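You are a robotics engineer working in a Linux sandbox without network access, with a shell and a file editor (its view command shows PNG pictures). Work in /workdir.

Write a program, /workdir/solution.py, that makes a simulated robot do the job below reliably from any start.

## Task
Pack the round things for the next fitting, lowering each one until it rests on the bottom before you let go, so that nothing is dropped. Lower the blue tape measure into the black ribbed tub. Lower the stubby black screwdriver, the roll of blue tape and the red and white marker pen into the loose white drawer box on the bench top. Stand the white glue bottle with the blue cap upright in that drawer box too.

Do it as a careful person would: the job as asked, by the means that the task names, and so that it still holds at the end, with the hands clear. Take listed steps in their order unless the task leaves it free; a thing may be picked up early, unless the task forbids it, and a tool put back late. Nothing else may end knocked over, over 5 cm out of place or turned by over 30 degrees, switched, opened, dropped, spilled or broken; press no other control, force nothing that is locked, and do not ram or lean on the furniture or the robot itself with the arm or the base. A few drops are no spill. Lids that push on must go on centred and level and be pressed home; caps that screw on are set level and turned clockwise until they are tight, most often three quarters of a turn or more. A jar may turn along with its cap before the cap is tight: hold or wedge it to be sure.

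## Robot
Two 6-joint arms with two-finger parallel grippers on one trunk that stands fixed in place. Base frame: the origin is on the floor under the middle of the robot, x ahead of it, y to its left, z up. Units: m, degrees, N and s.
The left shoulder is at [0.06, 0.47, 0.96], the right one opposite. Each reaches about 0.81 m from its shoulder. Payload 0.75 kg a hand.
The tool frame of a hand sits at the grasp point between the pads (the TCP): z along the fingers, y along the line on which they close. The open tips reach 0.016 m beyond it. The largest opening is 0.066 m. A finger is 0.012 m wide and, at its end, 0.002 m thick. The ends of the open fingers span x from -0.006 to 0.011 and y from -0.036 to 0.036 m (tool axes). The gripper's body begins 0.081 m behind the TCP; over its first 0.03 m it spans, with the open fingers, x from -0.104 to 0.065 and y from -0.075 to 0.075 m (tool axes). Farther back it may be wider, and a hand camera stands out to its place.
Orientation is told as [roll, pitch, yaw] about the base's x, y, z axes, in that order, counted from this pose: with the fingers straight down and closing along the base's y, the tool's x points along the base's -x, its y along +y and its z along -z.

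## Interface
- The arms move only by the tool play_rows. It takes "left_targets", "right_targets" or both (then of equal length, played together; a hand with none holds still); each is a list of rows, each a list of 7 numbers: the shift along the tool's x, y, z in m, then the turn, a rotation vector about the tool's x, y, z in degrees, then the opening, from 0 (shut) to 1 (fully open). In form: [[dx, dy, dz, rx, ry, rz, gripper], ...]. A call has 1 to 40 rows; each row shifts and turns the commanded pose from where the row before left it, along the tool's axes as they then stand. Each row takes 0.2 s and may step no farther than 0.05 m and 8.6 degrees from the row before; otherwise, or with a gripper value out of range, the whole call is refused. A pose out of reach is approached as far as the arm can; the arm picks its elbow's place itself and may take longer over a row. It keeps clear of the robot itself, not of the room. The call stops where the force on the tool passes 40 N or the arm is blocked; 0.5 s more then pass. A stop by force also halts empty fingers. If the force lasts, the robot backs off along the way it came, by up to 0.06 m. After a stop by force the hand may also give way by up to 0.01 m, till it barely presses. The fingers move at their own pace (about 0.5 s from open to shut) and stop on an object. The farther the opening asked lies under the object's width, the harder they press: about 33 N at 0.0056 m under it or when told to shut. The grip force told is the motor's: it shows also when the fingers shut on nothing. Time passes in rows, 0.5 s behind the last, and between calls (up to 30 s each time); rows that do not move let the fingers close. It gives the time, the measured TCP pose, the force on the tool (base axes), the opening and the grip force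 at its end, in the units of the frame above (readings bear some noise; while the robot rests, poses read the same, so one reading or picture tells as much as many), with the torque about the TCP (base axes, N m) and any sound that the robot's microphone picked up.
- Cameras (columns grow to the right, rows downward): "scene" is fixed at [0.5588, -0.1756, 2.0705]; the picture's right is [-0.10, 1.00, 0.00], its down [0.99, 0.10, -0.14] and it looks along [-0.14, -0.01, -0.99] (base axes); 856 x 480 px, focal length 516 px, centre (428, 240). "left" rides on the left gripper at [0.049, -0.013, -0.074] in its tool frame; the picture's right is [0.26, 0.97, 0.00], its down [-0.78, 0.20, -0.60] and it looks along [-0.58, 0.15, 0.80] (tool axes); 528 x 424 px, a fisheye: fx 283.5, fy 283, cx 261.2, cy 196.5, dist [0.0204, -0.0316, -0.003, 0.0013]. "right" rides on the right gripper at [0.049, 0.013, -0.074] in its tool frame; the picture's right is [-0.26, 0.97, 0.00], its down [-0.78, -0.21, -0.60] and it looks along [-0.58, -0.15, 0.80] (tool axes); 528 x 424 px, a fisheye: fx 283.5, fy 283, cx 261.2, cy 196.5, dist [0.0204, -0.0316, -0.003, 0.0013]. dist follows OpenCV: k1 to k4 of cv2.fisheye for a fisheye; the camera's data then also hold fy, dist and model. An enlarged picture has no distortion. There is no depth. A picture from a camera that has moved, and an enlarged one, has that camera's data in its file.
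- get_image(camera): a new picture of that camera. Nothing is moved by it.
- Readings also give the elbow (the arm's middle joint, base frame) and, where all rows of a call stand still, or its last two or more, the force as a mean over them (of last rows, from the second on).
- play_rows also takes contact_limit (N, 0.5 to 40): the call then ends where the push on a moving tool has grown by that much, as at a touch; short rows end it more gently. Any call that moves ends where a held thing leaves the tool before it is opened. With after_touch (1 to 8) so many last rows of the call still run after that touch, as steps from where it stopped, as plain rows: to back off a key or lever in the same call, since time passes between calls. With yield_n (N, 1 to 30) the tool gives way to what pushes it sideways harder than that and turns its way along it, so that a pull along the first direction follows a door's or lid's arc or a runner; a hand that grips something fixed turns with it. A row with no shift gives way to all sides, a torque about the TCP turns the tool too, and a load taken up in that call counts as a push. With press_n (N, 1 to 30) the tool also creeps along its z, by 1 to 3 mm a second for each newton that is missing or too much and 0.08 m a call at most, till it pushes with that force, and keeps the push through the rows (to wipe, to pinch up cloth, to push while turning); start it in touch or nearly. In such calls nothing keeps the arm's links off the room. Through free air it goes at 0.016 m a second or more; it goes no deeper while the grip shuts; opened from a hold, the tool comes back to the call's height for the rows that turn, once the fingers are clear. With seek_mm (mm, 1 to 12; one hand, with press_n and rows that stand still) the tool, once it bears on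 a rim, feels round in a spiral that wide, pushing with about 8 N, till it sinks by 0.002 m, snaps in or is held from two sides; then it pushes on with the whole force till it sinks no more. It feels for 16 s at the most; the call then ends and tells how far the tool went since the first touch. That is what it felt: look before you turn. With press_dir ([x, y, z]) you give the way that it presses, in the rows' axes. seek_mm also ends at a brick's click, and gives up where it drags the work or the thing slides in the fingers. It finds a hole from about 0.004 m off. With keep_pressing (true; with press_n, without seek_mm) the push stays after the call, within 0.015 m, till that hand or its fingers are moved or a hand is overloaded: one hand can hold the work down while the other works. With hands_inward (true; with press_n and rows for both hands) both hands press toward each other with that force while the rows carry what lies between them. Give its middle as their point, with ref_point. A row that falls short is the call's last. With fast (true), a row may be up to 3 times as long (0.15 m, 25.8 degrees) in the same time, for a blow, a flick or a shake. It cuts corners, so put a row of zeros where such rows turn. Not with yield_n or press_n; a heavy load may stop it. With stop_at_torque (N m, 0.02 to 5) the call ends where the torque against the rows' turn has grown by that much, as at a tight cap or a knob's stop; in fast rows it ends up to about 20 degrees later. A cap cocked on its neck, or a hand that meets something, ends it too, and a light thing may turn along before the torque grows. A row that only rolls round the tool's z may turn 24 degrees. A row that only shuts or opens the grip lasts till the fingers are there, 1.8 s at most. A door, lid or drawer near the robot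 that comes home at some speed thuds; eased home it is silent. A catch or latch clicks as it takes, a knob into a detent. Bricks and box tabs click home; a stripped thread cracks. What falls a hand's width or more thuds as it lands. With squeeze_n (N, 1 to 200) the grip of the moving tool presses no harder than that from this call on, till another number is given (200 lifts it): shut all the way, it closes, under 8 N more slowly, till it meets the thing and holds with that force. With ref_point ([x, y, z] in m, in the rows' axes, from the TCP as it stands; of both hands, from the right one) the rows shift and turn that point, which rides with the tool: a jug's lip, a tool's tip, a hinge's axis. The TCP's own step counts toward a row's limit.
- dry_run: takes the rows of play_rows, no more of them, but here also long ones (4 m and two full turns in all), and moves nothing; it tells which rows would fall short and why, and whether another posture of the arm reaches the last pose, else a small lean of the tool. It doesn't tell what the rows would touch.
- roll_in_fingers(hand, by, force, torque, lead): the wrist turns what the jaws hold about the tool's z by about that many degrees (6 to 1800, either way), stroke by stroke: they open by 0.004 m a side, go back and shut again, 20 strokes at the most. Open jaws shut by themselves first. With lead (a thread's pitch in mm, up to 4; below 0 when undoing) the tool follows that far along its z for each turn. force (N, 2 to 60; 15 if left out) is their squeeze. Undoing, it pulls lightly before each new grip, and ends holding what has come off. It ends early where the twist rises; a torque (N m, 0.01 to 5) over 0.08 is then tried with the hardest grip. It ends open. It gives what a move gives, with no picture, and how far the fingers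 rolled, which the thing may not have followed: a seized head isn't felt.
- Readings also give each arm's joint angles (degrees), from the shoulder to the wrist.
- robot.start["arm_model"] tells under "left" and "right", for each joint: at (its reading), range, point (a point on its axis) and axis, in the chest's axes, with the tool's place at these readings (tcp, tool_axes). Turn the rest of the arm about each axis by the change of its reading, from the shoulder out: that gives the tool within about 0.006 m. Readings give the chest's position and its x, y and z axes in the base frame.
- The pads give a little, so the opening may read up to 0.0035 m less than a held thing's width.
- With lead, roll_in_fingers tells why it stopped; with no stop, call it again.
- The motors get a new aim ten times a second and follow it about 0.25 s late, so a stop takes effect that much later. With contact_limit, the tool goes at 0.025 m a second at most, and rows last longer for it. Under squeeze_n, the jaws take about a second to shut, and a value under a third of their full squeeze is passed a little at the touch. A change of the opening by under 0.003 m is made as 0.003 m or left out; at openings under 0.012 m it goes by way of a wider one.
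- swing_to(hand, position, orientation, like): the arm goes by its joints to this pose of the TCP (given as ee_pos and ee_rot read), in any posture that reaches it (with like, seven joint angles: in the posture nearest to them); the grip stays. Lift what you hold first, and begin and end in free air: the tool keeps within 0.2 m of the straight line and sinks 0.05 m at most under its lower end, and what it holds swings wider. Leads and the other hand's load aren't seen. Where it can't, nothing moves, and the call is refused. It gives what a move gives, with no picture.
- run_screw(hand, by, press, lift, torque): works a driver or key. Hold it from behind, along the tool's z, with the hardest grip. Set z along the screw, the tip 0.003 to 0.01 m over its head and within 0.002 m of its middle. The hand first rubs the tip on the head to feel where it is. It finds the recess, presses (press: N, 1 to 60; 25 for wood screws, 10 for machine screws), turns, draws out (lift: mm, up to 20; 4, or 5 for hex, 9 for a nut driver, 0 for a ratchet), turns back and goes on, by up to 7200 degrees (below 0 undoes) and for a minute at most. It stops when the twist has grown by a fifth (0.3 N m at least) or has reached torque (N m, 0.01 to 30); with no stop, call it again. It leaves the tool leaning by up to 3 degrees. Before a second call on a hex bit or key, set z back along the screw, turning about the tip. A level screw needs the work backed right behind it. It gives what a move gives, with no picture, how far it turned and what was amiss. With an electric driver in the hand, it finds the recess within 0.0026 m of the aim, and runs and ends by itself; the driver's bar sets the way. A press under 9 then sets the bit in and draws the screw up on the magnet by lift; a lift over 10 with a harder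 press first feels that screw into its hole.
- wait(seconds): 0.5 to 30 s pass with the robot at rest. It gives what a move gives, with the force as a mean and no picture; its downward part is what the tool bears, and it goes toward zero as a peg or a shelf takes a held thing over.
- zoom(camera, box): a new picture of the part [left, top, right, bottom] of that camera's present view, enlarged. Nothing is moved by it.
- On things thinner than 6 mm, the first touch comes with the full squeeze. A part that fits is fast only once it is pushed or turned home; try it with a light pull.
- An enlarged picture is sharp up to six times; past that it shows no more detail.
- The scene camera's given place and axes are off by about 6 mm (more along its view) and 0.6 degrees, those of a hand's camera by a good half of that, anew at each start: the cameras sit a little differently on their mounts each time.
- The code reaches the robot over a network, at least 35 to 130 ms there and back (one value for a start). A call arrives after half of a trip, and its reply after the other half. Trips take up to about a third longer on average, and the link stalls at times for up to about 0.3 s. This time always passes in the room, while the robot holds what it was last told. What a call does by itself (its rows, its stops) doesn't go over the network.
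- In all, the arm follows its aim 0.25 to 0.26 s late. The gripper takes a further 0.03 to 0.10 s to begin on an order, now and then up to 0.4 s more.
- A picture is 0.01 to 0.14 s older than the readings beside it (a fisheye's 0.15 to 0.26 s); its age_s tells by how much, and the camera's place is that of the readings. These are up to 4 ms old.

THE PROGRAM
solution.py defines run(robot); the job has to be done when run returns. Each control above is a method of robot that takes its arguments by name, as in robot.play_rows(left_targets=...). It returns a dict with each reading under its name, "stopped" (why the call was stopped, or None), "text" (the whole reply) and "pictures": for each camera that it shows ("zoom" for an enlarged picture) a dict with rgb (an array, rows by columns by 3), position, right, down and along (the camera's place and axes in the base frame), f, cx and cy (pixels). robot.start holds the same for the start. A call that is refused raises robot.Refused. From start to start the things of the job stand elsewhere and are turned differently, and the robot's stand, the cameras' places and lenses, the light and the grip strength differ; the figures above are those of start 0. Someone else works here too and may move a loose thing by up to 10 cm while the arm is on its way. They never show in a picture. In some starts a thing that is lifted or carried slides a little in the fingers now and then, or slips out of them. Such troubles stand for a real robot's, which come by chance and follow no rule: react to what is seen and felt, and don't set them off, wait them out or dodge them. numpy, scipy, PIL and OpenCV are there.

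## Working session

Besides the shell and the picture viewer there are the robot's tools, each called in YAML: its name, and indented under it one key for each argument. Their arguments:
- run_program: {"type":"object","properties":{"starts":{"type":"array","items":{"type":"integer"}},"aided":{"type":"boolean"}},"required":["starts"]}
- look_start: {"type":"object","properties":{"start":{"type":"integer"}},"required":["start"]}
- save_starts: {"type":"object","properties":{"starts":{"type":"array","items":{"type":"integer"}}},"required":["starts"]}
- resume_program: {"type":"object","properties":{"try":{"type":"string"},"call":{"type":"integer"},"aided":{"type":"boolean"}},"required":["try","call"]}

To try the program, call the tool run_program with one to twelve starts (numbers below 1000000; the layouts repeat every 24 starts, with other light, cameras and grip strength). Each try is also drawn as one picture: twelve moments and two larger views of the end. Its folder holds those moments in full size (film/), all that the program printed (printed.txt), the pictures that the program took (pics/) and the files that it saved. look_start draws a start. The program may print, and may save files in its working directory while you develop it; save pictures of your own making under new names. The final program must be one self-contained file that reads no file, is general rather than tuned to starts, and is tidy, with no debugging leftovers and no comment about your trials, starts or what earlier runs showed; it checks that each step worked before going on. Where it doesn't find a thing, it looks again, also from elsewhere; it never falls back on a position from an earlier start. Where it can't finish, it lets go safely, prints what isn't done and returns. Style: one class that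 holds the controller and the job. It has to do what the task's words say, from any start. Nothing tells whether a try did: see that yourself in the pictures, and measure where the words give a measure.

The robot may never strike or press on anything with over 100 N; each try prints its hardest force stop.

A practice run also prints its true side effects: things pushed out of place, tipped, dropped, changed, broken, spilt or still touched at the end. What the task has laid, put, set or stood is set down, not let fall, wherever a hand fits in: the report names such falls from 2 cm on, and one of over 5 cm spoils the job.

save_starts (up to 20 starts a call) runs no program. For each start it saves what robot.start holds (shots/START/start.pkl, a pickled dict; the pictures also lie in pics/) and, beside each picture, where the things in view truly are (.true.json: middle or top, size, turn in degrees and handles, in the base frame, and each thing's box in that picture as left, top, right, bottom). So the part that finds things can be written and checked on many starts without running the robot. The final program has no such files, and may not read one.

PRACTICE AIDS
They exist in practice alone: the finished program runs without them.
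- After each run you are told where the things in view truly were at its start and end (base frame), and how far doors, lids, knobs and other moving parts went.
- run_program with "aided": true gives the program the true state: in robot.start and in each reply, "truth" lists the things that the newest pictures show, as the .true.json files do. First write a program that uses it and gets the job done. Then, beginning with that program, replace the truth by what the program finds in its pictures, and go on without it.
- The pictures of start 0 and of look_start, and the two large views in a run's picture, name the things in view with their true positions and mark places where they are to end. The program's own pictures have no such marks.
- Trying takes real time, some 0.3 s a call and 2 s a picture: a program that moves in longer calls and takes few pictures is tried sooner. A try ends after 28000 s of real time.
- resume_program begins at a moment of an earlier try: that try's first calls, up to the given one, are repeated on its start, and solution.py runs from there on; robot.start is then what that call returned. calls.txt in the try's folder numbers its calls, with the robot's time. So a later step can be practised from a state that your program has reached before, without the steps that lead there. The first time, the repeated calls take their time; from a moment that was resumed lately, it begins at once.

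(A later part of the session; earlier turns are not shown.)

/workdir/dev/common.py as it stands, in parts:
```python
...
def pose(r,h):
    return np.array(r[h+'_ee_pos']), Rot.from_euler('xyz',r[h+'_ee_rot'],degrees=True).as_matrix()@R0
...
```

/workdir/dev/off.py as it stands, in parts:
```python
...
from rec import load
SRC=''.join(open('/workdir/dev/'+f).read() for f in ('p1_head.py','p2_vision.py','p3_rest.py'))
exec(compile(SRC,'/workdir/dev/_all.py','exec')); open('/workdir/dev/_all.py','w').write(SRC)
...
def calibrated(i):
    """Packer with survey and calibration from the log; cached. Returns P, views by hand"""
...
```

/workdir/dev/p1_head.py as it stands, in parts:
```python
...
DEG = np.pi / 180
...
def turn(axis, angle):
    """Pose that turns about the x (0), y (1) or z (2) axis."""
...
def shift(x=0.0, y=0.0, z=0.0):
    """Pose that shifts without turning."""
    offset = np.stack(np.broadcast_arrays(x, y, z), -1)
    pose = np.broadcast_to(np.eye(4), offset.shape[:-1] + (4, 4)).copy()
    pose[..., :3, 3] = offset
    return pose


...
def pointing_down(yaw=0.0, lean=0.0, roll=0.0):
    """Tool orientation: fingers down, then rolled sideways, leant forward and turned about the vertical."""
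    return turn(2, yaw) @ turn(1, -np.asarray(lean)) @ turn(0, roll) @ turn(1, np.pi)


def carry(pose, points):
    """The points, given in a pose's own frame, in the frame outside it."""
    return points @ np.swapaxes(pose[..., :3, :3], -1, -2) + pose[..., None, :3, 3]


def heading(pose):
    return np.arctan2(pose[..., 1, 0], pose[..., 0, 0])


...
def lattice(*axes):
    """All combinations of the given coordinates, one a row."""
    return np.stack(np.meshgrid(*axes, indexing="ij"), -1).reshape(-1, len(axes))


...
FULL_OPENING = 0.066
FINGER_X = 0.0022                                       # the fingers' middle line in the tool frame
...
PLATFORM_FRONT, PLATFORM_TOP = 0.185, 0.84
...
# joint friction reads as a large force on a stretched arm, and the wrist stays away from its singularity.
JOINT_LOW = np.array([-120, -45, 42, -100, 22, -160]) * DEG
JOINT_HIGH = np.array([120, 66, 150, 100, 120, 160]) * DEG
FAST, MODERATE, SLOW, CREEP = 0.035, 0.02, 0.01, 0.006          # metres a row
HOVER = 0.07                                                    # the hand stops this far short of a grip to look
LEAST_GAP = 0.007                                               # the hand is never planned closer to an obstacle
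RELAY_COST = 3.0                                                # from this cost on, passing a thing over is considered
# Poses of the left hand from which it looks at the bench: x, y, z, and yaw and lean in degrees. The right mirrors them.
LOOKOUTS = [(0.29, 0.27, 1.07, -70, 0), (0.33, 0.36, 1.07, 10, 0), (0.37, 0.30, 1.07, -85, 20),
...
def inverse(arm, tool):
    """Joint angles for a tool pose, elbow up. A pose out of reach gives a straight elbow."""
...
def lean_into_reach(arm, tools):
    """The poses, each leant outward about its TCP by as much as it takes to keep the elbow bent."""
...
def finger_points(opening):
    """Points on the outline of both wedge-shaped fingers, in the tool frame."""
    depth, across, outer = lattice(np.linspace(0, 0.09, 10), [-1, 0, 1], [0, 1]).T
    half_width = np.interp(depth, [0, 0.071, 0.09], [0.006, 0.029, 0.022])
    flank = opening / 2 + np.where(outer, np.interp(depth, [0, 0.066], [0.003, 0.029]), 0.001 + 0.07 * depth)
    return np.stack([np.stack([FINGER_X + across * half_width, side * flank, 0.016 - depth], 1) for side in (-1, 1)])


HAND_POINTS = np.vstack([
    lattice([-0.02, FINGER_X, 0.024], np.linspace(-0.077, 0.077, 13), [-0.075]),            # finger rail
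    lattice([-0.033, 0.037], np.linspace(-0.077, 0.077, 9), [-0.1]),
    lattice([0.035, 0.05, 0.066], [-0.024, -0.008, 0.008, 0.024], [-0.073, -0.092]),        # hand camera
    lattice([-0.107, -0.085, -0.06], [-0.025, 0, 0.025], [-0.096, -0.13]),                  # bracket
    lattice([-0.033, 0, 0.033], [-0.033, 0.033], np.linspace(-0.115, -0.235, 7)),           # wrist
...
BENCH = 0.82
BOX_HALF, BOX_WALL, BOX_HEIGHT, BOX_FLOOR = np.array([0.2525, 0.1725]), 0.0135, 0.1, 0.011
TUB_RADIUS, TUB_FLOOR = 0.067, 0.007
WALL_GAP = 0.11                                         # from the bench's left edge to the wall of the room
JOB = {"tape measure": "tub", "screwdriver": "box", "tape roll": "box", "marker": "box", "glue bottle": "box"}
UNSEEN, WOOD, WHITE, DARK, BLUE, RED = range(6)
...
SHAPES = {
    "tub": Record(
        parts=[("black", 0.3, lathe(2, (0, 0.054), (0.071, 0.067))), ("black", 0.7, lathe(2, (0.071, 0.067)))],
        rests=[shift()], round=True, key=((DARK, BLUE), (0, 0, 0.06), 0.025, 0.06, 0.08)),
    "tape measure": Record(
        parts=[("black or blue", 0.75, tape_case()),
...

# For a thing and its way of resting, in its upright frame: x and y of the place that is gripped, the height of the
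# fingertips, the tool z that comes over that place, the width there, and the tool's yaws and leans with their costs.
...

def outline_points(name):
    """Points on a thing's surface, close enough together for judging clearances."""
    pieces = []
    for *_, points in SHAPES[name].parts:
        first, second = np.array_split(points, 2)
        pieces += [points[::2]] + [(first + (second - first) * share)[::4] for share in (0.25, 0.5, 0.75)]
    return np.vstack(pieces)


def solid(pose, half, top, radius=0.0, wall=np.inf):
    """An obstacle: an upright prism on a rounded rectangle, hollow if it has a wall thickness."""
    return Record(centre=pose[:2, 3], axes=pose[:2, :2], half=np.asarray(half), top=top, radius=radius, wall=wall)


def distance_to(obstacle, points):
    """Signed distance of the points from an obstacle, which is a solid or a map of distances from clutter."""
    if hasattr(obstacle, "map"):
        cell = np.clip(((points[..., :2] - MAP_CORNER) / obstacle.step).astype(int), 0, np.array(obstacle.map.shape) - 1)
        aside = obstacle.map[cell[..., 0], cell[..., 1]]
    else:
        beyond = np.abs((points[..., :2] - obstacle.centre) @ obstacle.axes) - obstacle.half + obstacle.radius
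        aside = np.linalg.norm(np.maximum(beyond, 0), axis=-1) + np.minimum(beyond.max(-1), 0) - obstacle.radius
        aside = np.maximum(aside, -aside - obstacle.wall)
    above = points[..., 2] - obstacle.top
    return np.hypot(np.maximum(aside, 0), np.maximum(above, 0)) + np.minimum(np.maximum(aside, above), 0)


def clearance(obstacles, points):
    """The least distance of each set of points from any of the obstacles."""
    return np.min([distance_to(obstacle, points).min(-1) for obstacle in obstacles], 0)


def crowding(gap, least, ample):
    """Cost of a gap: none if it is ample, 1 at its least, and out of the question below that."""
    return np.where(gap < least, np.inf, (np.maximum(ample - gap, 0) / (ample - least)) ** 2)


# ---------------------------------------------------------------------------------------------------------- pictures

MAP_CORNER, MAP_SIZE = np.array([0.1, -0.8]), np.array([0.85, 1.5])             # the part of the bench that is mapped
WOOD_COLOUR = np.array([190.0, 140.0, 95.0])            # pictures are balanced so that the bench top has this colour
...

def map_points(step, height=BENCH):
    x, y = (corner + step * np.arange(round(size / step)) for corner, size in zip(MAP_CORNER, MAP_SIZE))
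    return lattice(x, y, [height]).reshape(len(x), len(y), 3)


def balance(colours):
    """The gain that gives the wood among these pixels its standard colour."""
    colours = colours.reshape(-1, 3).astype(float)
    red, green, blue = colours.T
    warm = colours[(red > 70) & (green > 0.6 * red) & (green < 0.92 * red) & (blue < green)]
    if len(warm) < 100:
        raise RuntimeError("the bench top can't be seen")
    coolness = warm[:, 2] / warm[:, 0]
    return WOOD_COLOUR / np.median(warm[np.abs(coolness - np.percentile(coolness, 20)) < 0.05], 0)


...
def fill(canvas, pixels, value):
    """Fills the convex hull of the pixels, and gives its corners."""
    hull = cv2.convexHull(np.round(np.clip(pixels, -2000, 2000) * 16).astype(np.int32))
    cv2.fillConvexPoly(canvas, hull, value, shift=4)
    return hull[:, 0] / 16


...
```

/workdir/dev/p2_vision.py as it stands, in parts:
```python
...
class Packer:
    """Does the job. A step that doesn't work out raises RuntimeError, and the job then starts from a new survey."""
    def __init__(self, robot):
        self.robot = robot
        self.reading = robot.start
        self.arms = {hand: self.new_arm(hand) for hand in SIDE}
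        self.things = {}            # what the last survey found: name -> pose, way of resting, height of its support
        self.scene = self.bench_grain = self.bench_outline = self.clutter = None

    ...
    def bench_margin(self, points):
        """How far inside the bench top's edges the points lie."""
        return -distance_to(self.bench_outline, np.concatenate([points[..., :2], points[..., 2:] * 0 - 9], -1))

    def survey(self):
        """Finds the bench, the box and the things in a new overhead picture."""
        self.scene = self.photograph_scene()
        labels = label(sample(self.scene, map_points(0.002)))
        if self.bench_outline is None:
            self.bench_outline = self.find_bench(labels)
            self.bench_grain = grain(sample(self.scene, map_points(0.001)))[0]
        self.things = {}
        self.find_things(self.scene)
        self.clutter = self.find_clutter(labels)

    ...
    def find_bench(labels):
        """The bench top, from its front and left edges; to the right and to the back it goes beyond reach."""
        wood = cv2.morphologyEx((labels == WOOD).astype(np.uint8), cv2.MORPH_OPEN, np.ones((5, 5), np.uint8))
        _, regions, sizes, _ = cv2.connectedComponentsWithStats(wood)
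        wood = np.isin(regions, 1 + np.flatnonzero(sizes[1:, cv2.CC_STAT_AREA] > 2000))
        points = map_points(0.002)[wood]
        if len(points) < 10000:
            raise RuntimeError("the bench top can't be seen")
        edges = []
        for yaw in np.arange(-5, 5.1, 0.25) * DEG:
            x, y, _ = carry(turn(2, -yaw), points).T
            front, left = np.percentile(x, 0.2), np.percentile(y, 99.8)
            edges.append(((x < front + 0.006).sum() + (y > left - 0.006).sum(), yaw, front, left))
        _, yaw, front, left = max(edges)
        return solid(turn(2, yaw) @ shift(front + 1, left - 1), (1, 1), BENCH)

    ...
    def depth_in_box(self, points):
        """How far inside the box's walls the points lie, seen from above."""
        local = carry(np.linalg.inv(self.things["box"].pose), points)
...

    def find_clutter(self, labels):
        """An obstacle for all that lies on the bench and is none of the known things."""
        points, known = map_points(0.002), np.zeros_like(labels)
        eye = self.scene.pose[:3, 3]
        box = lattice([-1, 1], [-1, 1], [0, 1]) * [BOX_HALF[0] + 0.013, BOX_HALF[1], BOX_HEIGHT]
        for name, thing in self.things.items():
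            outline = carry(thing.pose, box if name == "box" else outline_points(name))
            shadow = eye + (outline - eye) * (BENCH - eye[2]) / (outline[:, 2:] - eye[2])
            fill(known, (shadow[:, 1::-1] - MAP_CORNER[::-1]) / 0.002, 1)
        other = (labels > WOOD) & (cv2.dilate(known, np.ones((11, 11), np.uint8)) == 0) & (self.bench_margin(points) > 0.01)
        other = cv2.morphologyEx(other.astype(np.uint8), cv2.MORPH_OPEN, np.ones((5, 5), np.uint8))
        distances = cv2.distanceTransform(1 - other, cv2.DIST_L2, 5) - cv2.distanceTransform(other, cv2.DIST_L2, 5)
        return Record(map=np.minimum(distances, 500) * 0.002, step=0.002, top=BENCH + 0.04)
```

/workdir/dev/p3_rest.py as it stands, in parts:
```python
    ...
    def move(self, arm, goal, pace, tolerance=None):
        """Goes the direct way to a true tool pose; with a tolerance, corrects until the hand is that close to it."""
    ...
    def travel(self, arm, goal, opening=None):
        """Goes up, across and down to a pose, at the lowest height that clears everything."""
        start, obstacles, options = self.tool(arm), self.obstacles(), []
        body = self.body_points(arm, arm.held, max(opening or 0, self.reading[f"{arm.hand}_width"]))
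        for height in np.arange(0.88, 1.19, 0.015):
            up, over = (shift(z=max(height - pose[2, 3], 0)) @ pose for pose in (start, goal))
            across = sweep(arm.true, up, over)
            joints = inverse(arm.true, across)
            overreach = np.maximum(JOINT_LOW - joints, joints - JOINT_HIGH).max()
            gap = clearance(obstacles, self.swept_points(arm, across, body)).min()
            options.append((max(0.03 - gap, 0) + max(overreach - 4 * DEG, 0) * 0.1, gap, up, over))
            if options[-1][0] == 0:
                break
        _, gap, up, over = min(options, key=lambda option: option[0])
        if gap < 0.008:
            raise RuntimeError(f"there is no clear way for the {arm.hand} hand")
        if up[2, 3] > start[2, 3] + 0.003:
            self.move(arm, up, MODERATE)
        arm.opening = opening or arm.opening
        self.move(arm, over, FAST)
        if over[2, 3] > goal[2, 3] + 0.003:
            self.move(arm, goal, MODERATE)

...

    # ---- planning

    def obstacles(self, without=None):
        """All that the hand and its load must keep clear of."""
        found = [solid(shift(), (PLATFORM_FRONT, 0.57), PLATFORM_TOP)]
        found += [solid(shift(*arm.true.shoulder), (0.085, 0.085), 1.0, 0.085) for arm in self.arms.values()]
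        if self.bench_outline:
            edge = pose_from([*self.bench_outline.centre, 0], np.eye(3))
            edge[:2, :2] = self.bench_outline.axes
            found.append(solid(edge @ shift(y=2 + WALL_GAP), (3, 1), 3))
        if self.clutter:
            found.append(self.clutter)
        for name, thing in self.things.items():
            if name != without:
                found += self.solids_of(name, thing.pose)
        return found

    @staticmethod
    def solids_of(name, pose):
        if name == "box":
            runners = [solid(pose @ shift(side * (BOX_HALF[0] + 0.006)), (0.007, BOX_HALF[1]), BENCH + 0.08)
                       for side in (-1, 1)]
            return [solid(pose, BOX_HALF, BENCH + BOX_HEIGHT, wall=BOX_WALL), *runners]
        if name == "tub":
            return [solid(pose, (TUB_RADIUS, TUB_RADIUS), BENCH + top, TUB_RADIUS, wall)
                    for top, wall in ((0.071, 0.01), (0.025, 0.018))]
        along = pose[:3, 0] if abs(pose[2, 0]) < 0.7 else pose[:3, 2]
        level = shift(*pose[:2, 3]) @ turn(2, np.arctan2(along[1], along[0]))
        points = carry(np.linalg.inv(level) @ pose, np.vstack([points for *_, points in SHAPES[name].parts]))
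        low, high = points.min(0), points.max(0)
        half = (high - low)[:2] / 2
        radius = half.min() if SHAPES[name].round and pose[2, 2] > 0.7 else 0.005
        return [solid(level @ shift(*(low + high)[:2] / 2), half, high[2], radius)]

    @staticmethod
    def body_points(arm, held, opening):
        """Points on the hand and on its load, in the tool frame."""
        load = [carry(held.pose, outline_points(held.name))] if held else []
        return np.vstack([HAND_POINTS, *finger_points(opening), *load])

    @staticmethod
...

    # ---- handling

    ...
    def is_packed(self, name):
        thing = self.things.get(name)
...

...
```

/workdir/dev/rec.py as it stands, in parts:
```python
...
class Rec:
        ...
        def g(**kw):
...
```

View /workdir/viz/l.png

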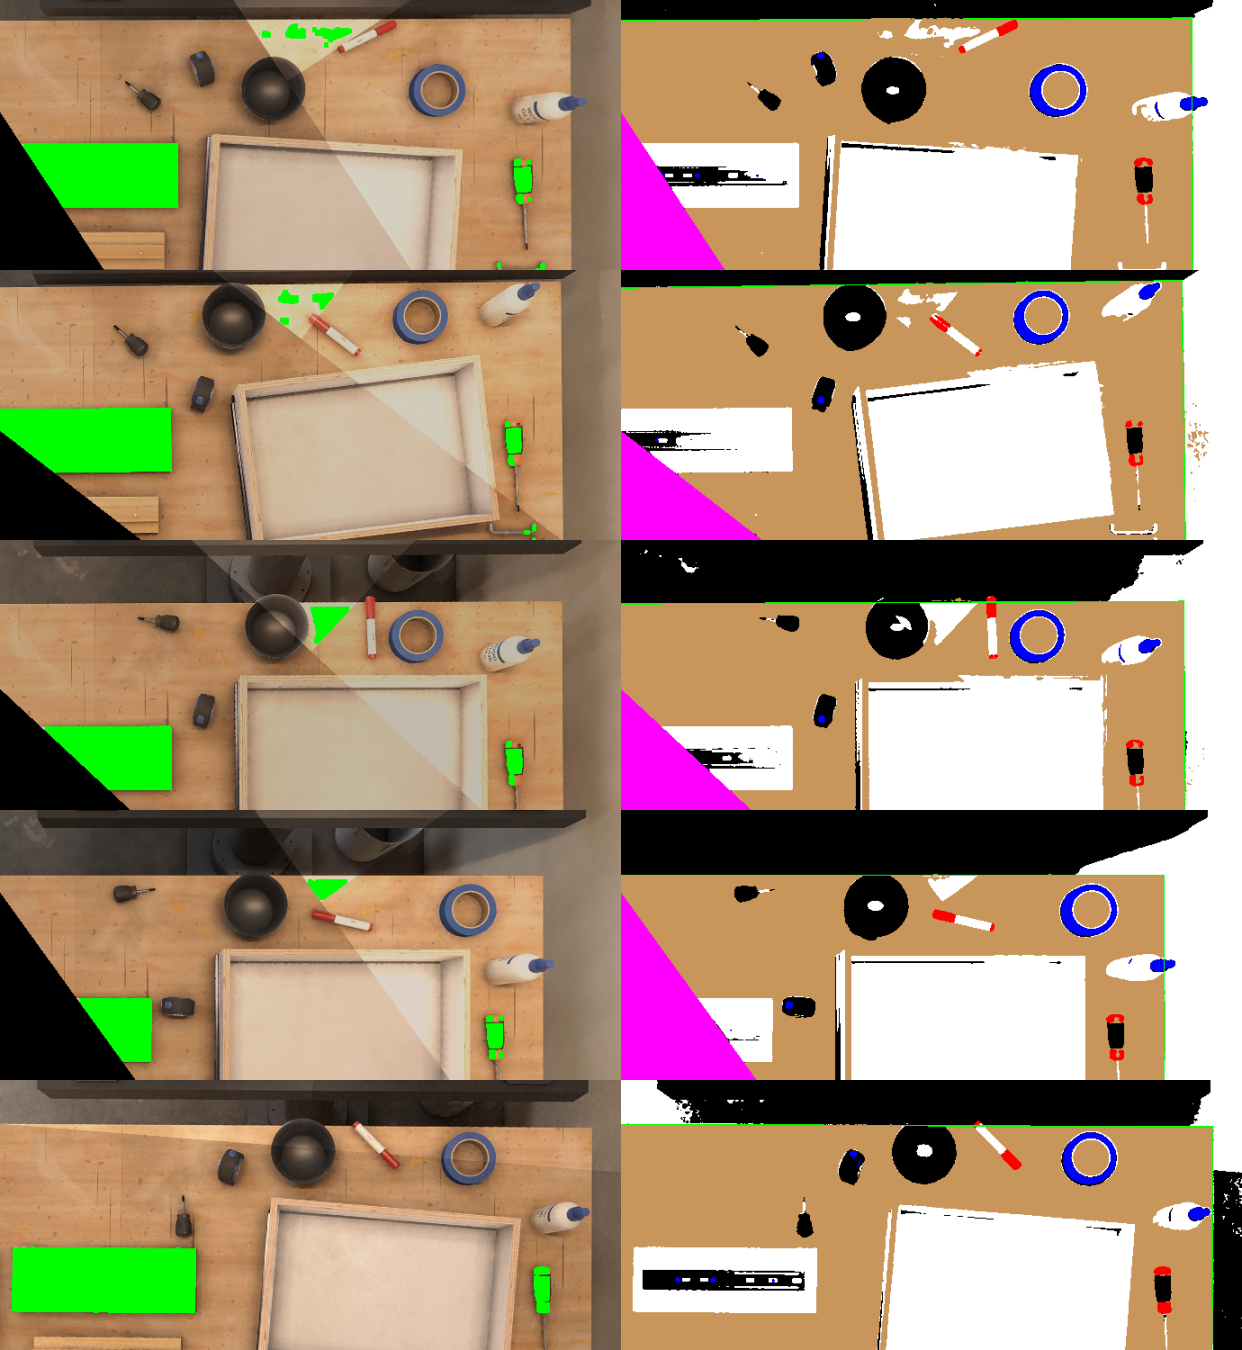

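```bash
cd /workdir/dev; python3 - <<'EOF'
s=open('p1_head.py').read()
s=s.replace("JOINT_LOW = np.array([-120, -45, 42, -100, 22, -160]) * DEG","JOINT_LOW = np.array([-120, -45, 41, -100, 22, -165]) * DEG").replace("[120, 66, 150, 100, 120, 160]","[120, 66, 150, 100, 120, 165]")
s=s.replace('''HOVER = 0.07                                                    # the hand stops this far short of a grip to look
LEAST_GAP = 0.007                                               # the hand is never planned closer to an obstacle
RELAY_COST = 3.0                                                # from this cost on, passing a thing over is considered
''','''JOINT_COMFORT = np.array([5, 5, 20, 50, 15, 60]) * DEG           # nearer to the ends of the ranges, a pose costs more
HOVER = {"pick": 0.08, "bench": 0.05, "tub": 0.1, "box": 0.125}  # the hand comes straight down from these heights
GAPS = np.array([0.004, 0.006, 0.008, 0.01, 0.013, 0.016, 0.02, 0.025, 0.03])    # the steps in which room is measured
RELAY_COST = 2.0                                                # what it costs to put a thing down and take it anew
''')
a=s.index('# For a thing and its way of resting'); b=s.index('def outline_points')
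s=s[:a]+'''# The grips on each thing, in its own frame: x and y of the place that is gripped, the height of the fingertips, the
# tool z that comes over that place, the width there, a cost, and the tool's leans in degrees with their costs.
LEANS = {0: 0, 14: 0.1, -14: 0.2, 28: 0.4, -28: 0.6, 40: 1.0}
GRIPS = {
    "tape measure": [(0, 0, 0.031, 0, 0.032, 0, LEANS)],
    "screwdriver": [(-0.026, 0, -0.0115, 0, 0.035, 0, LEANS)],
    "tape roll": [(0, 0.0465, 0.006, -0.004, 0.017, 0, {0: 0, 12: 0.2, -12: 0.3, 24: 0.7, -24: 0.9, 34: 1.5})],
    "marker": [(x, 0, -0.007, 0, 0.017, cost, LEANS) for x, cost in ((0.002, 0), (-0.035, 0.6), (0.038, 0.6))],
    "glue bottle": [(0, 0, 0.128, 0.008, 0.028, 0, {30: 0, 42: 0.1, 15: 0.3, 52: 0.6}),
                    (0, 0, 0.065, 0.002, 0.056, 1.5, {52: 0, 45: 0.3, 60: 0.3})],
}


'''+s[b:]
a=s.index('def outline_points'); b=s.index('def crowding')
s=s[:a]+'''def outline_points(name):
    """Points on a thing's surface, close enough together for judging clearances."""
    pieces = []
    for *_, points in SHAPES[name].parts:
        first, second = np.array_split(points, 2)
        pieces += [points[::3], ((first + second) / 2)[::4]]
    return np.vstack(pieces)


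def grips_on(name):
    """The ways to hold a thing: its pose in the tool frame, the width gripped and a cost."""
    for x, y, tips, pad, width, cost, leans in GRIPS[name]:
        for yaw, lean in itertools.product((0,) if SHAPES[name].round else (0, 180), leans):
            attitude = pointing_down(yaw * DEG, lean * DEG)
            ahead = carry(attitude, np.array([[FINGER_X, 0, pad]]))[0]
            lowest = carry(attitude, finger_points(width)[0])[:, 2].min()
            tool = shift(x - ahead[0], y - ahead[1], tips - lowest) @ attitude
            yield Record(name=name, pose=np.linalg.inv(tool), width=width, cost=cost + leans[lean])


def gaps_to(name, poses, points):
    """How far each set of points (columns) stays from the thing at each of its resting poses (rows)."""
    outline = outline_points(name)
    low, high = outline.min(0), outline.max(0)
    radius = (high - low)[1] / 2
    gaps = []
    for inverse_pose in np.linalg.inv(poses):
        x, y, z = np.moveaxis(carry(inverse_pose, points), -1, 0)
        aside = np.hypot(x - np.clip(x, low[0] + radius, high[0] - radius), y) - radius
        gaps.append(np.maximum(aside, z - high[2]).min(-1))
    return np.array(gaps)


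def clearance(terrain, points):
    """The widest of the GAPS that each set of points keeps from the terrain, or zero."""
    ceilings = terrain.ceilings[cells_of(points)]
    return np.append(0, GAPS)[(points[..., 2:] > ceilings).all(-2).sum(-1)]


'''+s[b:]
s=s.replace("MAP_CORNER, MAP_SIZE = np.array([0.1, -0.8]), np.array([0.85, 1.5])             # the part of the bench that is mapped",
"MAP_CORNER, MAP_SIZE, CELL = np.array([0.1, -0.8]), np.array([0.85, 1.55]), 0.002       # the part of the room that is mapped")
s=s.replace('''def map_points(step, height=BENCH):''','''def cells_of(points):
    """Rows and columns of the map's cells under the points."""
    cells = np.clip((points[..., :2] - MAP_CORNER) / CELL + 0.5, 0, MAP_SIZE / CELL - 1).astype(int)
    return cells[..., 0], cells[..., 1]


def map_points(step=CELL, height=BENCH):''')
open('p1_head.py','w').write(s)

s=open('p2_vision.py').read()
s=s.replace('''        return -distance_to(self.bench_outline, np.concatenate([points[..., :2], points[..., 2:] * 0 - 9], -1))
''','''        return (carry(np.linalg.inv(self.bench_corner), points)[..., :2] * [1, -1]).min(-1)
''')
s=s.replace("return solid(turn(2, yaw) @ shift(front + 1, left - 1), (1, 1), BENCH)","return turn(2, yaw) @ shift(front, left)")
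s=s.replace('"""The bench top, from its front and left edges; to the right and to the back it goes beyond reach."""','"""The pose of the bench top\'s front left corner; to the right and to the back the top goes beyond reach."""')
s=s.replace("bench_outline","bench_corner").replace("map_points(0.002)","map_points()")
a=s.index('    def find_clutter')
s=s[:a]+'''    def find_clutter(self, labels):
        """Map of all that lies on the bench and is none of the known things. Small pale patches are sunlight."""
        known, eye = np.zeros_like(labels), self.scene.pose[:3, 3]
        box = lattice([-1, 1], [-1, 1], [0, 1]) * [BOX_HALF[0] + BOX_RUNNER, BOX_HALF[1], BOX_HEIGHT]
        for name, thing in self.things.items():
            outline = carry(thing.pose, box if name == "box" else outline_points(name))
            shadow = eye + (outline - eye) * (BENCH - eye[2]) / (outline[:, 2:] - eye[2])
            fill(known, (shadow[:, 1::-1] - MAP_CORNER[::-1]) / CELL, 1)
        other = (labels > WOOD) & (cv2.dilate(known, disc(0.016)) == 0) & (self.bench_margin(map_points()) > 0.01)
        other = cv2.morphologyEx(other.astype(np.uint8), cv2.MORPH_OPEN, disc(0.004))
        _, regions, sizes, _ = cv2.connectedComponentsWithStats(other)
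        coloured = np.bincount(regions.ravel(), labels.ravel() > WHITE)
        return (other > 0) & ((coloured > 25) | (sizes[:, cv2.CC_STAT_AREA] * CELL ** 2 > 0.012))[regions]
'''
open('p2_vision.py','w').write(s)
s=open('p1_head.py').read()
s=s.replace('''def balance(colours):''','''def disc(radius):
    """A round patch of the map's cells."""
    size = round(radius / CELL)
    return (np.hypot(*np.mgrid[-size:size + 1, -size:size + 1]) < size + 0.4).astype(np.uint8)


def balance(colours):''')
s=s.replace("BOX_HALF, BOX_WALL, BOX_HEIGHT, BOX_FLOOR = np.array([0.2525, 0.1725]), 0.0135, 0.1, 0.011\nTUB_RADIUS, TUB_FLOOR = 0.067, 0.007",
"BOX_HALF, BOX_WALL, BOX_RUNNER, BOX_HEIGHT, BOX_FLOOR = np.array([0.2525, 0.1725]), 0.0135, 0.011, 0.1, 0.011\nTUB_INNER, TUB_RIM, TUB_RADIUS, TUB_HEIGHT, TUB_FLOOR = 0.048, 0.061, 0.067, 0.071, 0.007")
open('p1_head.py','w').write(s)

s=open('p3_rest.py').read()
a=s.index('    # ---- planning'); b=s.index('    # ---- handling')
s=s[:a]+'''    # ---- planning

    def terrain(self, without=None):
        """Map of the heights of all that stands in the way, and of how high a point must be to keep each of the GAPS."""
        points = map_points()
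        x, y = points[..., 0], points[..., 1]
        layers = [(x < PLATFORM_FRONT) * PLATFORM_TOP, self.clutter * (BENCH + CLUTTER_HEIGHT),
                  (carry(np.linalg.inv(self.bench_corner), points)[..., 1] > WALL_GAP) * 3.0]
        layers += [(np.hypot(x - arm.true.shoulder[0], y - arm.true.shoulder[1]) < 0.085) * 1.0 for arm in self.arms.values()]
        for name, thing in self.things.items():
            local = carry(np.linalg.inv(thing.pose), points)[..., :2]
            if name == "box":
                within = (np.abs(local) < BOX_HALF + [BOX_RUNNER, 0]).all(-1)
                layers.append((within & (self.depth_in_box(points) < 0)) * (BENCH + BOX_HEIGHT))
            elif name == "tub":
                radius = np.linalg.norm(local, axis=-1)
                wall = BENCH + np.interp(radius, [TUB_INNER, TUB_RIM], [TUB_FLOOR, TUB_HEIGHT])
                layers.append((radius > TUB_INNER) * (radius < TUB_RADIUS) * wall)
            elif name != without:
                for *_, part in SHAPES[name].parts:
                    part = carry(thing.pose, part)
                    layers.append(np.zeros(x.shape))
                    fill(layers[-1], (part[:, 1::-1] - MAP_CORNER[::-1]) / CELL, part[:, 2].max())
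        heights = np.max(layers, 0).astype(np.float32)
        return Record(heights=heights, ceilings=np.dstack([cv2.dilate(heights, disc(gap)) + gap for gap in GAPS]))

    @staticmethod
    def body_points(held, opening):
        """Points on the hand and on its load, in the tool frame."""
        load = [carry(held.pose, outline_points(held.name))] if held else []
        return np.vstack([HAND_POINTS, *finger_points(opening), *load])

    @staticmethod
    def swept_points(arm, tools, body):
        """For each tool pose, the points of the body and of the forearm."""
        joints = inverse(arm.true, tools)
        elbow = (shift(*arm.true.shoulder) @ turn(2, joints[..., 0]) @ turn(1, joints[..., 1])
                 @ shift(z=arm.true.links[0]) @ turn(1, joints[..., 2]))
        forearm = lattice([-0.035, 0.035], [-0.035, 0.035], np.linspace(-0.03, 0.26, 8))
        return np.concatenate([carry(tools, body), carry(elbow, forearm)], -2)

    def reach_costs(self, arm, tools, body, hover, terrain):
        """What it costs to come straight down to each tool pose, in comfort of the joints and in room for the body."""
        joints = inverse(arm.true, tools)
        costs = crowding(np.minimum(joints - JOINT_LOW, JOINT_HIGH - joints), 0, JOINT_COMFORT).sum(1)
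        gaps = np.full(len(tools), GAPS[-1])
        for height in (0, hover / 2, hover):
            alive = np.flatnonzero(np.isfinite(costs) & (gaps > GAPS[0]))
            for batch in np.array_split(alive, len(alive) // 500 + 1):
                poses = lean_into_reach(arm.true, shift(z=height) @ tools[batch])
                joints = inverse(arm.true, poses)
                possible = ((joints >= JOINT_LOW) & (joints <= JOINT_HIGH)).all(1)
                gaps[batch] = np.minimum(gaps[batch], possible * clearance(terrain, self.swept_points(arm, poses, body)))
        return costs + 2 * crowding(gaps, GAPS[1], 0.022)

    def best_pick(self, arm, grip, terrain):
        """The best tool pose and opening for taking a thing with that grip, using the thing's symmetry."""
        thing, spins = self.things[grip.name], np.array([0] if grip.name == "tape measure" else [0, -10, 10, -20, 20])
        poses, costs = thing.pose @ turn(0, spins * DEG), (spins / 14) ** 2
        if SHAPES[grip.name].round:
            poses, costs = thing.pose @ turn(2, np.arange(36) * 10 * DEG), np.zeros(36)
        options = []
        for play, extra in ((0.022, 0), (0.014, 0.6)):
            opening = min(grip.width + play, FULL_OPENING)
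            tools = poses @ np.linalg.inv(grip.pose)
            too_low = np.maximum(thing.support + 0.002 - carry(tools, np.vstack(finger_points(opening)))[..., 2].min(1), 0)
            tools = shift(z=too_low) @ tools
            total = costs + extra + self.reach_costs(arm, tools, self.body_points(None, opening), HOVER["pick"], terrain)
            total += crowding(carry(tools, HAND_POINTS)[..., 2].min(1) - thing.support, 0.008, 0.015) + too_low / 0.005
            total[(too_low > 0.008) | (np.abs(tools[:, 2, 1]) > 0.4)] = np.inf
            index = total.argmin()
            options.append(Record(cost=total[index], tool=tools[index], opening=opening, grip=grip))
        return min(options, key=lambda option: option.cost)

    def resting_places(self, name, destination, terrain):
        """Poses in which the thing could be left in the tub, in the box or on the bench, and their costs."""
        if destination == "tub":
            places = carry(self.things["tub"].pose, lattice([-0.005, 0, 0.005], [-0.005, 0, 0.005], [TUB_FLOOR]))
        elif destination == "box":
            places = carry(self.things["box"].pose, lattice(np.arange(-18, 19) * 0.012, np.arange(-11, 12) * 0.012, [BOX_FLOOR]))
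        else:
            places = lattice(np.arange(0.24, 0.56, 0.015), np.arange(-0.45, 0.5, 0.015), [BENCH])
            places = places[(self.bench_margin(places) > 0.04) & (self.depth_in_box(places) < 0)]
            places = places[np.linalg.norm((places - self.things["tub"].pose[:3, 3])[:, :2], axis=1) > TUB_RADIUS]
        poses = (shift(*places.T)[:, None] @ turn(2, np.arange(24) * 15 * DEG) @ SHAPES[name].rests[0]).reshape(-1, 4, 4)
        room = cv2.distanceTransform((terrain.heights == 0).astype(np.uint8), cv2.DIST_L2, 5) * CELL
        gaps = room[cells_of(carry(poses, outline_points(name)))].min(1)
        least, ample = {"tub": (0.002, 0.012), "box": (0.01, 0.03), "bench": (0.015, 0.05)}[destination]
        costs = 2 * crowding(gaps, least, ample)
        return poses[np.isfinite(costs)], costs[np.isfinite(costs)]

    def place_costs(self, arm, grip, poses, destination, terrain):
        """What it costs to set a thing that is held with that grip down at each of the poses."""
        body = self.body_points(grip, self.let_go_opening(grip))
        return self.reach_costs(arm, poses @ np.linalg.inv(grip.pose), body, HOVER[destination], terrain)

    @staticmethod
    def let_go_opening(grip):
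        return min(grip.width + 0.014, FULL_OPENING)

    def ways_to_pack(self, name):
        """The thing's resting poses in its container, and for each arm and grip the pick and the cost of each pose."""
        terrain = self.terrain(without=name)
        poses, room = self.resting_places(name, JOB[name], terrain)
        ways = []
        for arm in self.arms.values():
            for grip in grips_on(name):
                pick = self.best_pick(arm, grip, terrain)
                costs = grip.cost + room + self.place_costs(arm, grip, poses, JOB[name], terrain)
                ways.append(Record(arm=arm, grip=grip, pick=pick, costs=costs))
        return poses, ways

    def spread_of_ways(self, name):
        """The cheapest ways to pack a thing, well spread over its container: costs, poses and lowest points of each."""
        poses, ways = self.ways_to_pack(name)
        costs = np.array([way.costs + min(way.pick.cost, 2 * RELAY_COST) for way in ways])
        order = np.argsort(costs.min(0))[:np.isfinite(costs.min(0)).sum()]
        bins = np.column_stack([poses[order, :2, 3] // 0.024, heading(poses[order]) // (60 * DEG)])
        chosen = order[np.sort(np.unique(bins, axis=0, return_index=True)[1])][:120]
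        points = np.zeros((len(chosen), 90, 3))
        for row, index in enumerate(chosen):
            grip = ways[costs[:, index].argmin()].grip
            body = carry(poses[index] @ np.linalg.inv(grip.pose), self.body_points(grip, self.let_go_opening(grip)))
            points[row] = body[np.argsort(body[:, 2])[:180:2]]
        return Record(name=name, costs=costs.min(0)[chosen], poses=poses[chosen], points=points)

    def hindrance(self, name, poses):
        """For each resting pose of a thing, the least that the next two things for the same container will cost."""
        names = list(JOB)
        later = [other for other in names[names.index(name) + 1:]
                 if JOB[other] == JOB[name] and other in self.things and not self.is_packed(other)]
        later = [spread for spread in map(self.spread_of_ways, later[:2]) if len(spread.costs)]
        if not later or not len(poses):
            return np.zeros(len(poses))
        costs = [spread.costs + 2 * crowding(gaps_to(name, poses, spread.points), 0.012, 0.028) for spread in later]
        if len(later) == 2:
            clashes = 2 * crowding(gaps_to(later[0].name, later[0].poses, later[1].points), 0.012, 0.028)
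            costs[0] += np.transpose([np.minimum((costs[1] + clash).min(1), 15) for clash in clashes])
        return np.minimum(costs[0].min(1), 30)

    def plan(self, name):
        """A move that packs the thing, or else one that lays it where it can be taken anew and packed."""
        poses, ways = self.ways_to_pack(name)
        useful = np.isfinite([way.costs for way in ways]).any(0)
        if not useful.any():
            raise RuntimeError(f"there is no room within reach for the {name}")
        hindrance = np.zeros(len(poses))
        hindrance[useful] = self.hindrance(name, poses[useful])
        for way in ways:
            index = np.argmin(way.costs + hindrance)
            way.pose, way.destination, way.onward = poses[index], JOB[name], way.costs[index] + hindrance[index]
            way.cost = way.pick.cost + way.onward
        best = min(ways, key=lambda way: way.cost)
        penalty = RELAY_COST * (1 + self.relays[name])
        promising = [way for way in ways if way.onward + penalty < best.cost]
        if promising:
            relay = self.plan_relay(name, [way for way in ways if np.isfinite(way.pick.cost)], promising)
            best = relay if relay and relay.cost + penalty < best.cost else best
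        if np.isinf(best.cost):
            raise RuntimeError(f"the {name} can't be reached")
        return best

    def plan_relay(self, name, first_ways, second_ways):
        """The best move, by one of the first ways, to a spot on the bench from which one of the second ways goes on."""
        terrain = self.terrain(without=name)
        poses, room = self.resting_places(name, "bench", terrain)
        onward = room + np.min([way.onward + self.reach_costs(
            way.arm, poses @ np.linalg.inv(way.grip.pose), self.body_points(None, way.pick.opening), HOVER["pick"], terrain)
            for way in sorted(second_ways, key=lambda way: way.onward)[:8]], 0)
        order = np.argsort(onward)[:min(np.isfinite(onward).sum(), 3000)]
        moves = []
        for way in first_ways if len(order) else []:
            costs = way.pick.cost + way.grip.cost + onward[order] + self.place_costs(way.arm, way.grip, poses[order], "bench", terrain)
            moves.append(Record(arm=way.arm, pick=way.pick, pose=poses[order[costs.argmin()]], destination="bench", cost=costs.min()))
        return min(moves, key=lambda move: move.cost, default=None)

'''+s[b:]
s=s.replace("self.body_points(arm, arm.held,","self.body_points(arm.held,").replace("start, obstacles, options = self.tool(arm), self.obstacles(), []","start, terrain, options = self.tool(arm), self.terrain(), []").replace("clearance(obstacles, self.swept_points(arm, across, body))","clearance(terrain, self.swept_points(arm, across, body))")
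open('p3_rest.py','w').write(s)
s=open('p1_head.py').read()
s=s.replace("WALL_GAP = 0.11 ","CLUTTER_HEIGHT = 0.04                                   # of the tools and parts that lie about\nWALL_GAP = 0.11 ")
open('p1_head.py','w').write(s)
s=open('p2_vision.py').read()
s=s.replace("        self.scene = self.bench_grain = self.bench_corner = self.clutter = None","        self.scene = self.bench_grain = None\n        self.bench_corner, self.clutter = shift(0.2, 0.5), np.zeros(map_points().shape[:2], bool)\n        self.relays = dict.fromkeys(JOB, 0)")
s=s.replace("if self.bench_corner is None:","if self.bench_grain is None:")
open('p2_vision.py','w').write(s)
EOF
rm cache/st*.pkl
cat > tp.py <<'EOF'
from off import *
def state(i):
    f=f'/workdir/dev/cache/st{i}.pkl'
    if os.path.exists(f):
        P=Packer(Record(start=pickle.load(open(f'/workdir/shots/{i}/start.pkl','rb')))); P.arms,P.things,P.clutter,P.bench_corner=pickle.load(open(f,'rb'))
    else:
        P,_=calibrated(i); pickle.dump((P.arms,P.things,P.clutter,P.bench_corner),open(f,'wb'))
    return P
def lean(t): return np.arccos(-t[2,2])/DEG
def sim(P,verbose=True):
    s=''; t=time.time(); ok=True
    for name in JOB:
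        for k in range(3):
            try: p=P.plan(name)
            except RuntimeError as e: s+=f'| {name[:6]} FAIL'; ok=False; break
            ter=P.terrain(without=name); g=p.pick.grip; tool=p.pose@np.linalg.inv(g.pose)
            gp=clearance(ter,P.swept_points(p.arm,p.pick.tool,P.body_points(None,p.pick.opening))); gl=clearance(ter,P.swept_points(p.arm,tool,P.body_points(g,P.let_go_opening(g))))
            s+=f"|{name[:6:5] if k==0 else '>'} {p.arm.hand[0]} l{lean(p.pick.tool):.0f} g{gp*1e3:.0f},{gl*1e3:.0f} e{inverse(p.arm.true,p.pick.tool)[2]/DEG:.0f},{inverse(p.arm.true,tool)[2]/DEG:.0f} "
            P.things[name]=Record(name=name,pose=p.pose,way=0,support=p.pose[2,3]-SHAPES[name].rests[0][2,3])
            if p.destination!='bench': break
            P.relays[name]+=1
    return ok,s+f'{time.time()-t:.0f}s'
if __name__=='__main__':
  for i in (list(map(int,sys.argv[1:])) or range(24)):
    print(f'{i:2d}',sim(state(i))[1],flush=True)
EOF
(python3 tp.py 0 1 2 3 4 5 6 7 8 9 10 11 > /tmp/a.txt 2>&1 & python3 tp.py 12 13 14 15 16 17 18 19 20 21 22 23 > /tmp/b.txt 2>&1; wait); cat /tmp/a.txt /tmp/b.txt
```

```text
 0 |tm r l14 g30,10 e49,93 |sd r l40 g30,10 e98,41 |tr l l34 g25,16 e119,44 |mr l l28 g30,20 e79,52 |gb l l42 g30,25 e101,60 11s
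 1 |tm r l0 g30,10 e99,86 |sd r l40 g25,20 e137,46 |tr l l34 g20,13 e111,43 |mr l l28 g25,13 e65,46 |gb l l42 g30,25 e125,57 9s
 2 |tm r l0 g30,10 e94,90 |sd r l28 g30,20 e112,44 |tr l l24 g30,20 e118,51 |mr l l14 g30,25 e73,56 |gb l l42 g30,25 e106,58 18s
 3 |tm r l14 g25,10 e51,90 |sd r l40 g30,13 e117,46 |tr l l34 g30,16 e126,45 |mr l l17 g13,8 e54,41 |gb l l42 g30,16 e97,61 16s
 4 |tm r l0 g30,10 e108,74 |sd r l30 g6,16 e120,44 |tr l l0 g16,25 e122,64 |mr l l14 g30,25 e93,63 |gb l l30 g25,30 e129,62 34s
 5 | tape m FAIL|sd r l41 g30,13 e117,44 |tr l l34 g30,16 e114,44 |mr l l28 g30,13 e72,50 |gb l l42 g30,25 e103,61 10s
 6 |tm r l0 g30,10 e92,57 |sd r l0 g20,16 e79,100 |> l l40 g6,30 e42,58 |tr l l12 g30,20 e130,57 |mr l l0 g25,20 e95,58 |gb l l30 g30,25 e111,57 33s
 7 |tm r l0 g16,10 e97,96 |sd r l14 g16,10 e76,50 |tr l l24 g30,20 e120,50 |mr l l14 g30,20 e73,57 |gb l l30 g30,25 e102,62 18s
 8 |tm r l0 g30,10 e96,89 |sd r l28 g30,16 e117,44 |tr l l24 g30,20 e130,50 |mr l l14 g30,20 e94,57 |gb l l30 g30,25 e108,62 17s
 9 |tm r l0 g30,10 e86,77 |sd r l28 g30,20 e108,54 |> l l40 g16,30 e89,41 |tr l l34 g30,13 e107,45 |mr l l28 g25,10 e85,47 |gb l l30 g30,16 e114,63 11s
10 |tm r l14 g6,10 e96,75 |sd r l30 g8,16 e136,45 |tr l l0 g25,20 e128,58 |mr l l0 g25,25 e92,68 |gb l l30 g30,30 e129,76 36s
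11 |tm r l0 g25,10 e91,83 |sd r l28 g30,16 e113,43 |tr l l24 g30,20 e117,48 |mr l l14 g30,20 e72,55 |gb l l30 g30,30 e116,63 17s
12 |tm r l0 g20,10 e66,63 |sd r l40 g25,10 e68,42 |> l l40 g10,25 e53,51 |tr l l24 g30,20 e116,44 |mr l l14 g30,13 e94,47 |gb l l42 g30,25 e130,53 15s
13 |tm r l0 g30,10 e103,87 |sd r l40 g25,10 e115,44 |tr l l34 g25,20 e127,50 |mr l l14 g30,13 e84,50 |gb l l42 g30,25 e114,57 11s
14 |tm r l0 g6,10 e78,98 |sd r l0 g30,16 e119,57 |> l l14 g25,20 e60,54 |tr l l12 g20,20 e128,55 |mr l l0 g20,20 e73,63 |gb l l30 g30,25 e129,84 39s
15 |tm r l14 g6,10 e54,106 |sd r l28 g30,20 e122,46 |tr l l24 g30,20 e120,50 |mr l l14 g30,25 e76,55 |gb l l42 g30,25 e114,56 20s
16 |tm r l14 g10,10 e102,102 |sd r l30 g30,20 e141,50 |tr l l34 g30,20 e132,44 |mr l l28 g30,13 e77,52 |gb l l42 g30,30 e117,63 12s
17 |tm r l14 g13,10 e92,105 |sd r l40 g25,20 e139,49 |tr l l34 g30,20 e117,43 |mr l l28 g30,20 e87,50 |gb l l30 g30,20 e114,66 10s
18 |tm r l0 g6,10 e50,65 |sd r l28 g30,16 e97,52 |> l l40 g20,25 e81,48 |tr l l34 g30,16 e118,45 |mr l l28 g30,16 e97,53 |gb l l30 g30,25 e112,74 17s
19 |tm r l0 g25,10 e108,72 |sd r l28 g30,13 e127,44 |tr l l34 g25,25 e110,43 |mr l l14 g16,8 e72,50 |gb l l42 g30,25 e116,45 8s
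20 |tm r l0 g30,10 e118,89 |sd r l30 g20,6 e116,43 |tr l l0 g25,20 e127,56 |mr l l28 g16,20 e82,56 |gb l l30 g30,30 e116,55 22s
21 |tm r l0 g30,10 e104,79 |sd r l41 g25,8 e135,45 |tr l l24 g20,20 e129,54 |mr l l0 g30,20 e84,55 |gb l l30 g30,25 e124,55 18s
22 |tm r l0 g16,10 e55,84 |sd r l40 g30,16 e120,43 |tr l l0 g30,25 e136,67 |mr l l14 g10,25 e55,61 |gb l l30 g30,25 e126,96 36s
23 |tm r l14 g25,10 e87,98 |sd r l14 g30,10 e115,50 |tr l l24 g30,25 e122,52 |mr l l0 g20,16 e53,51 |gb l l42 g30,30 e120,61 17s
```

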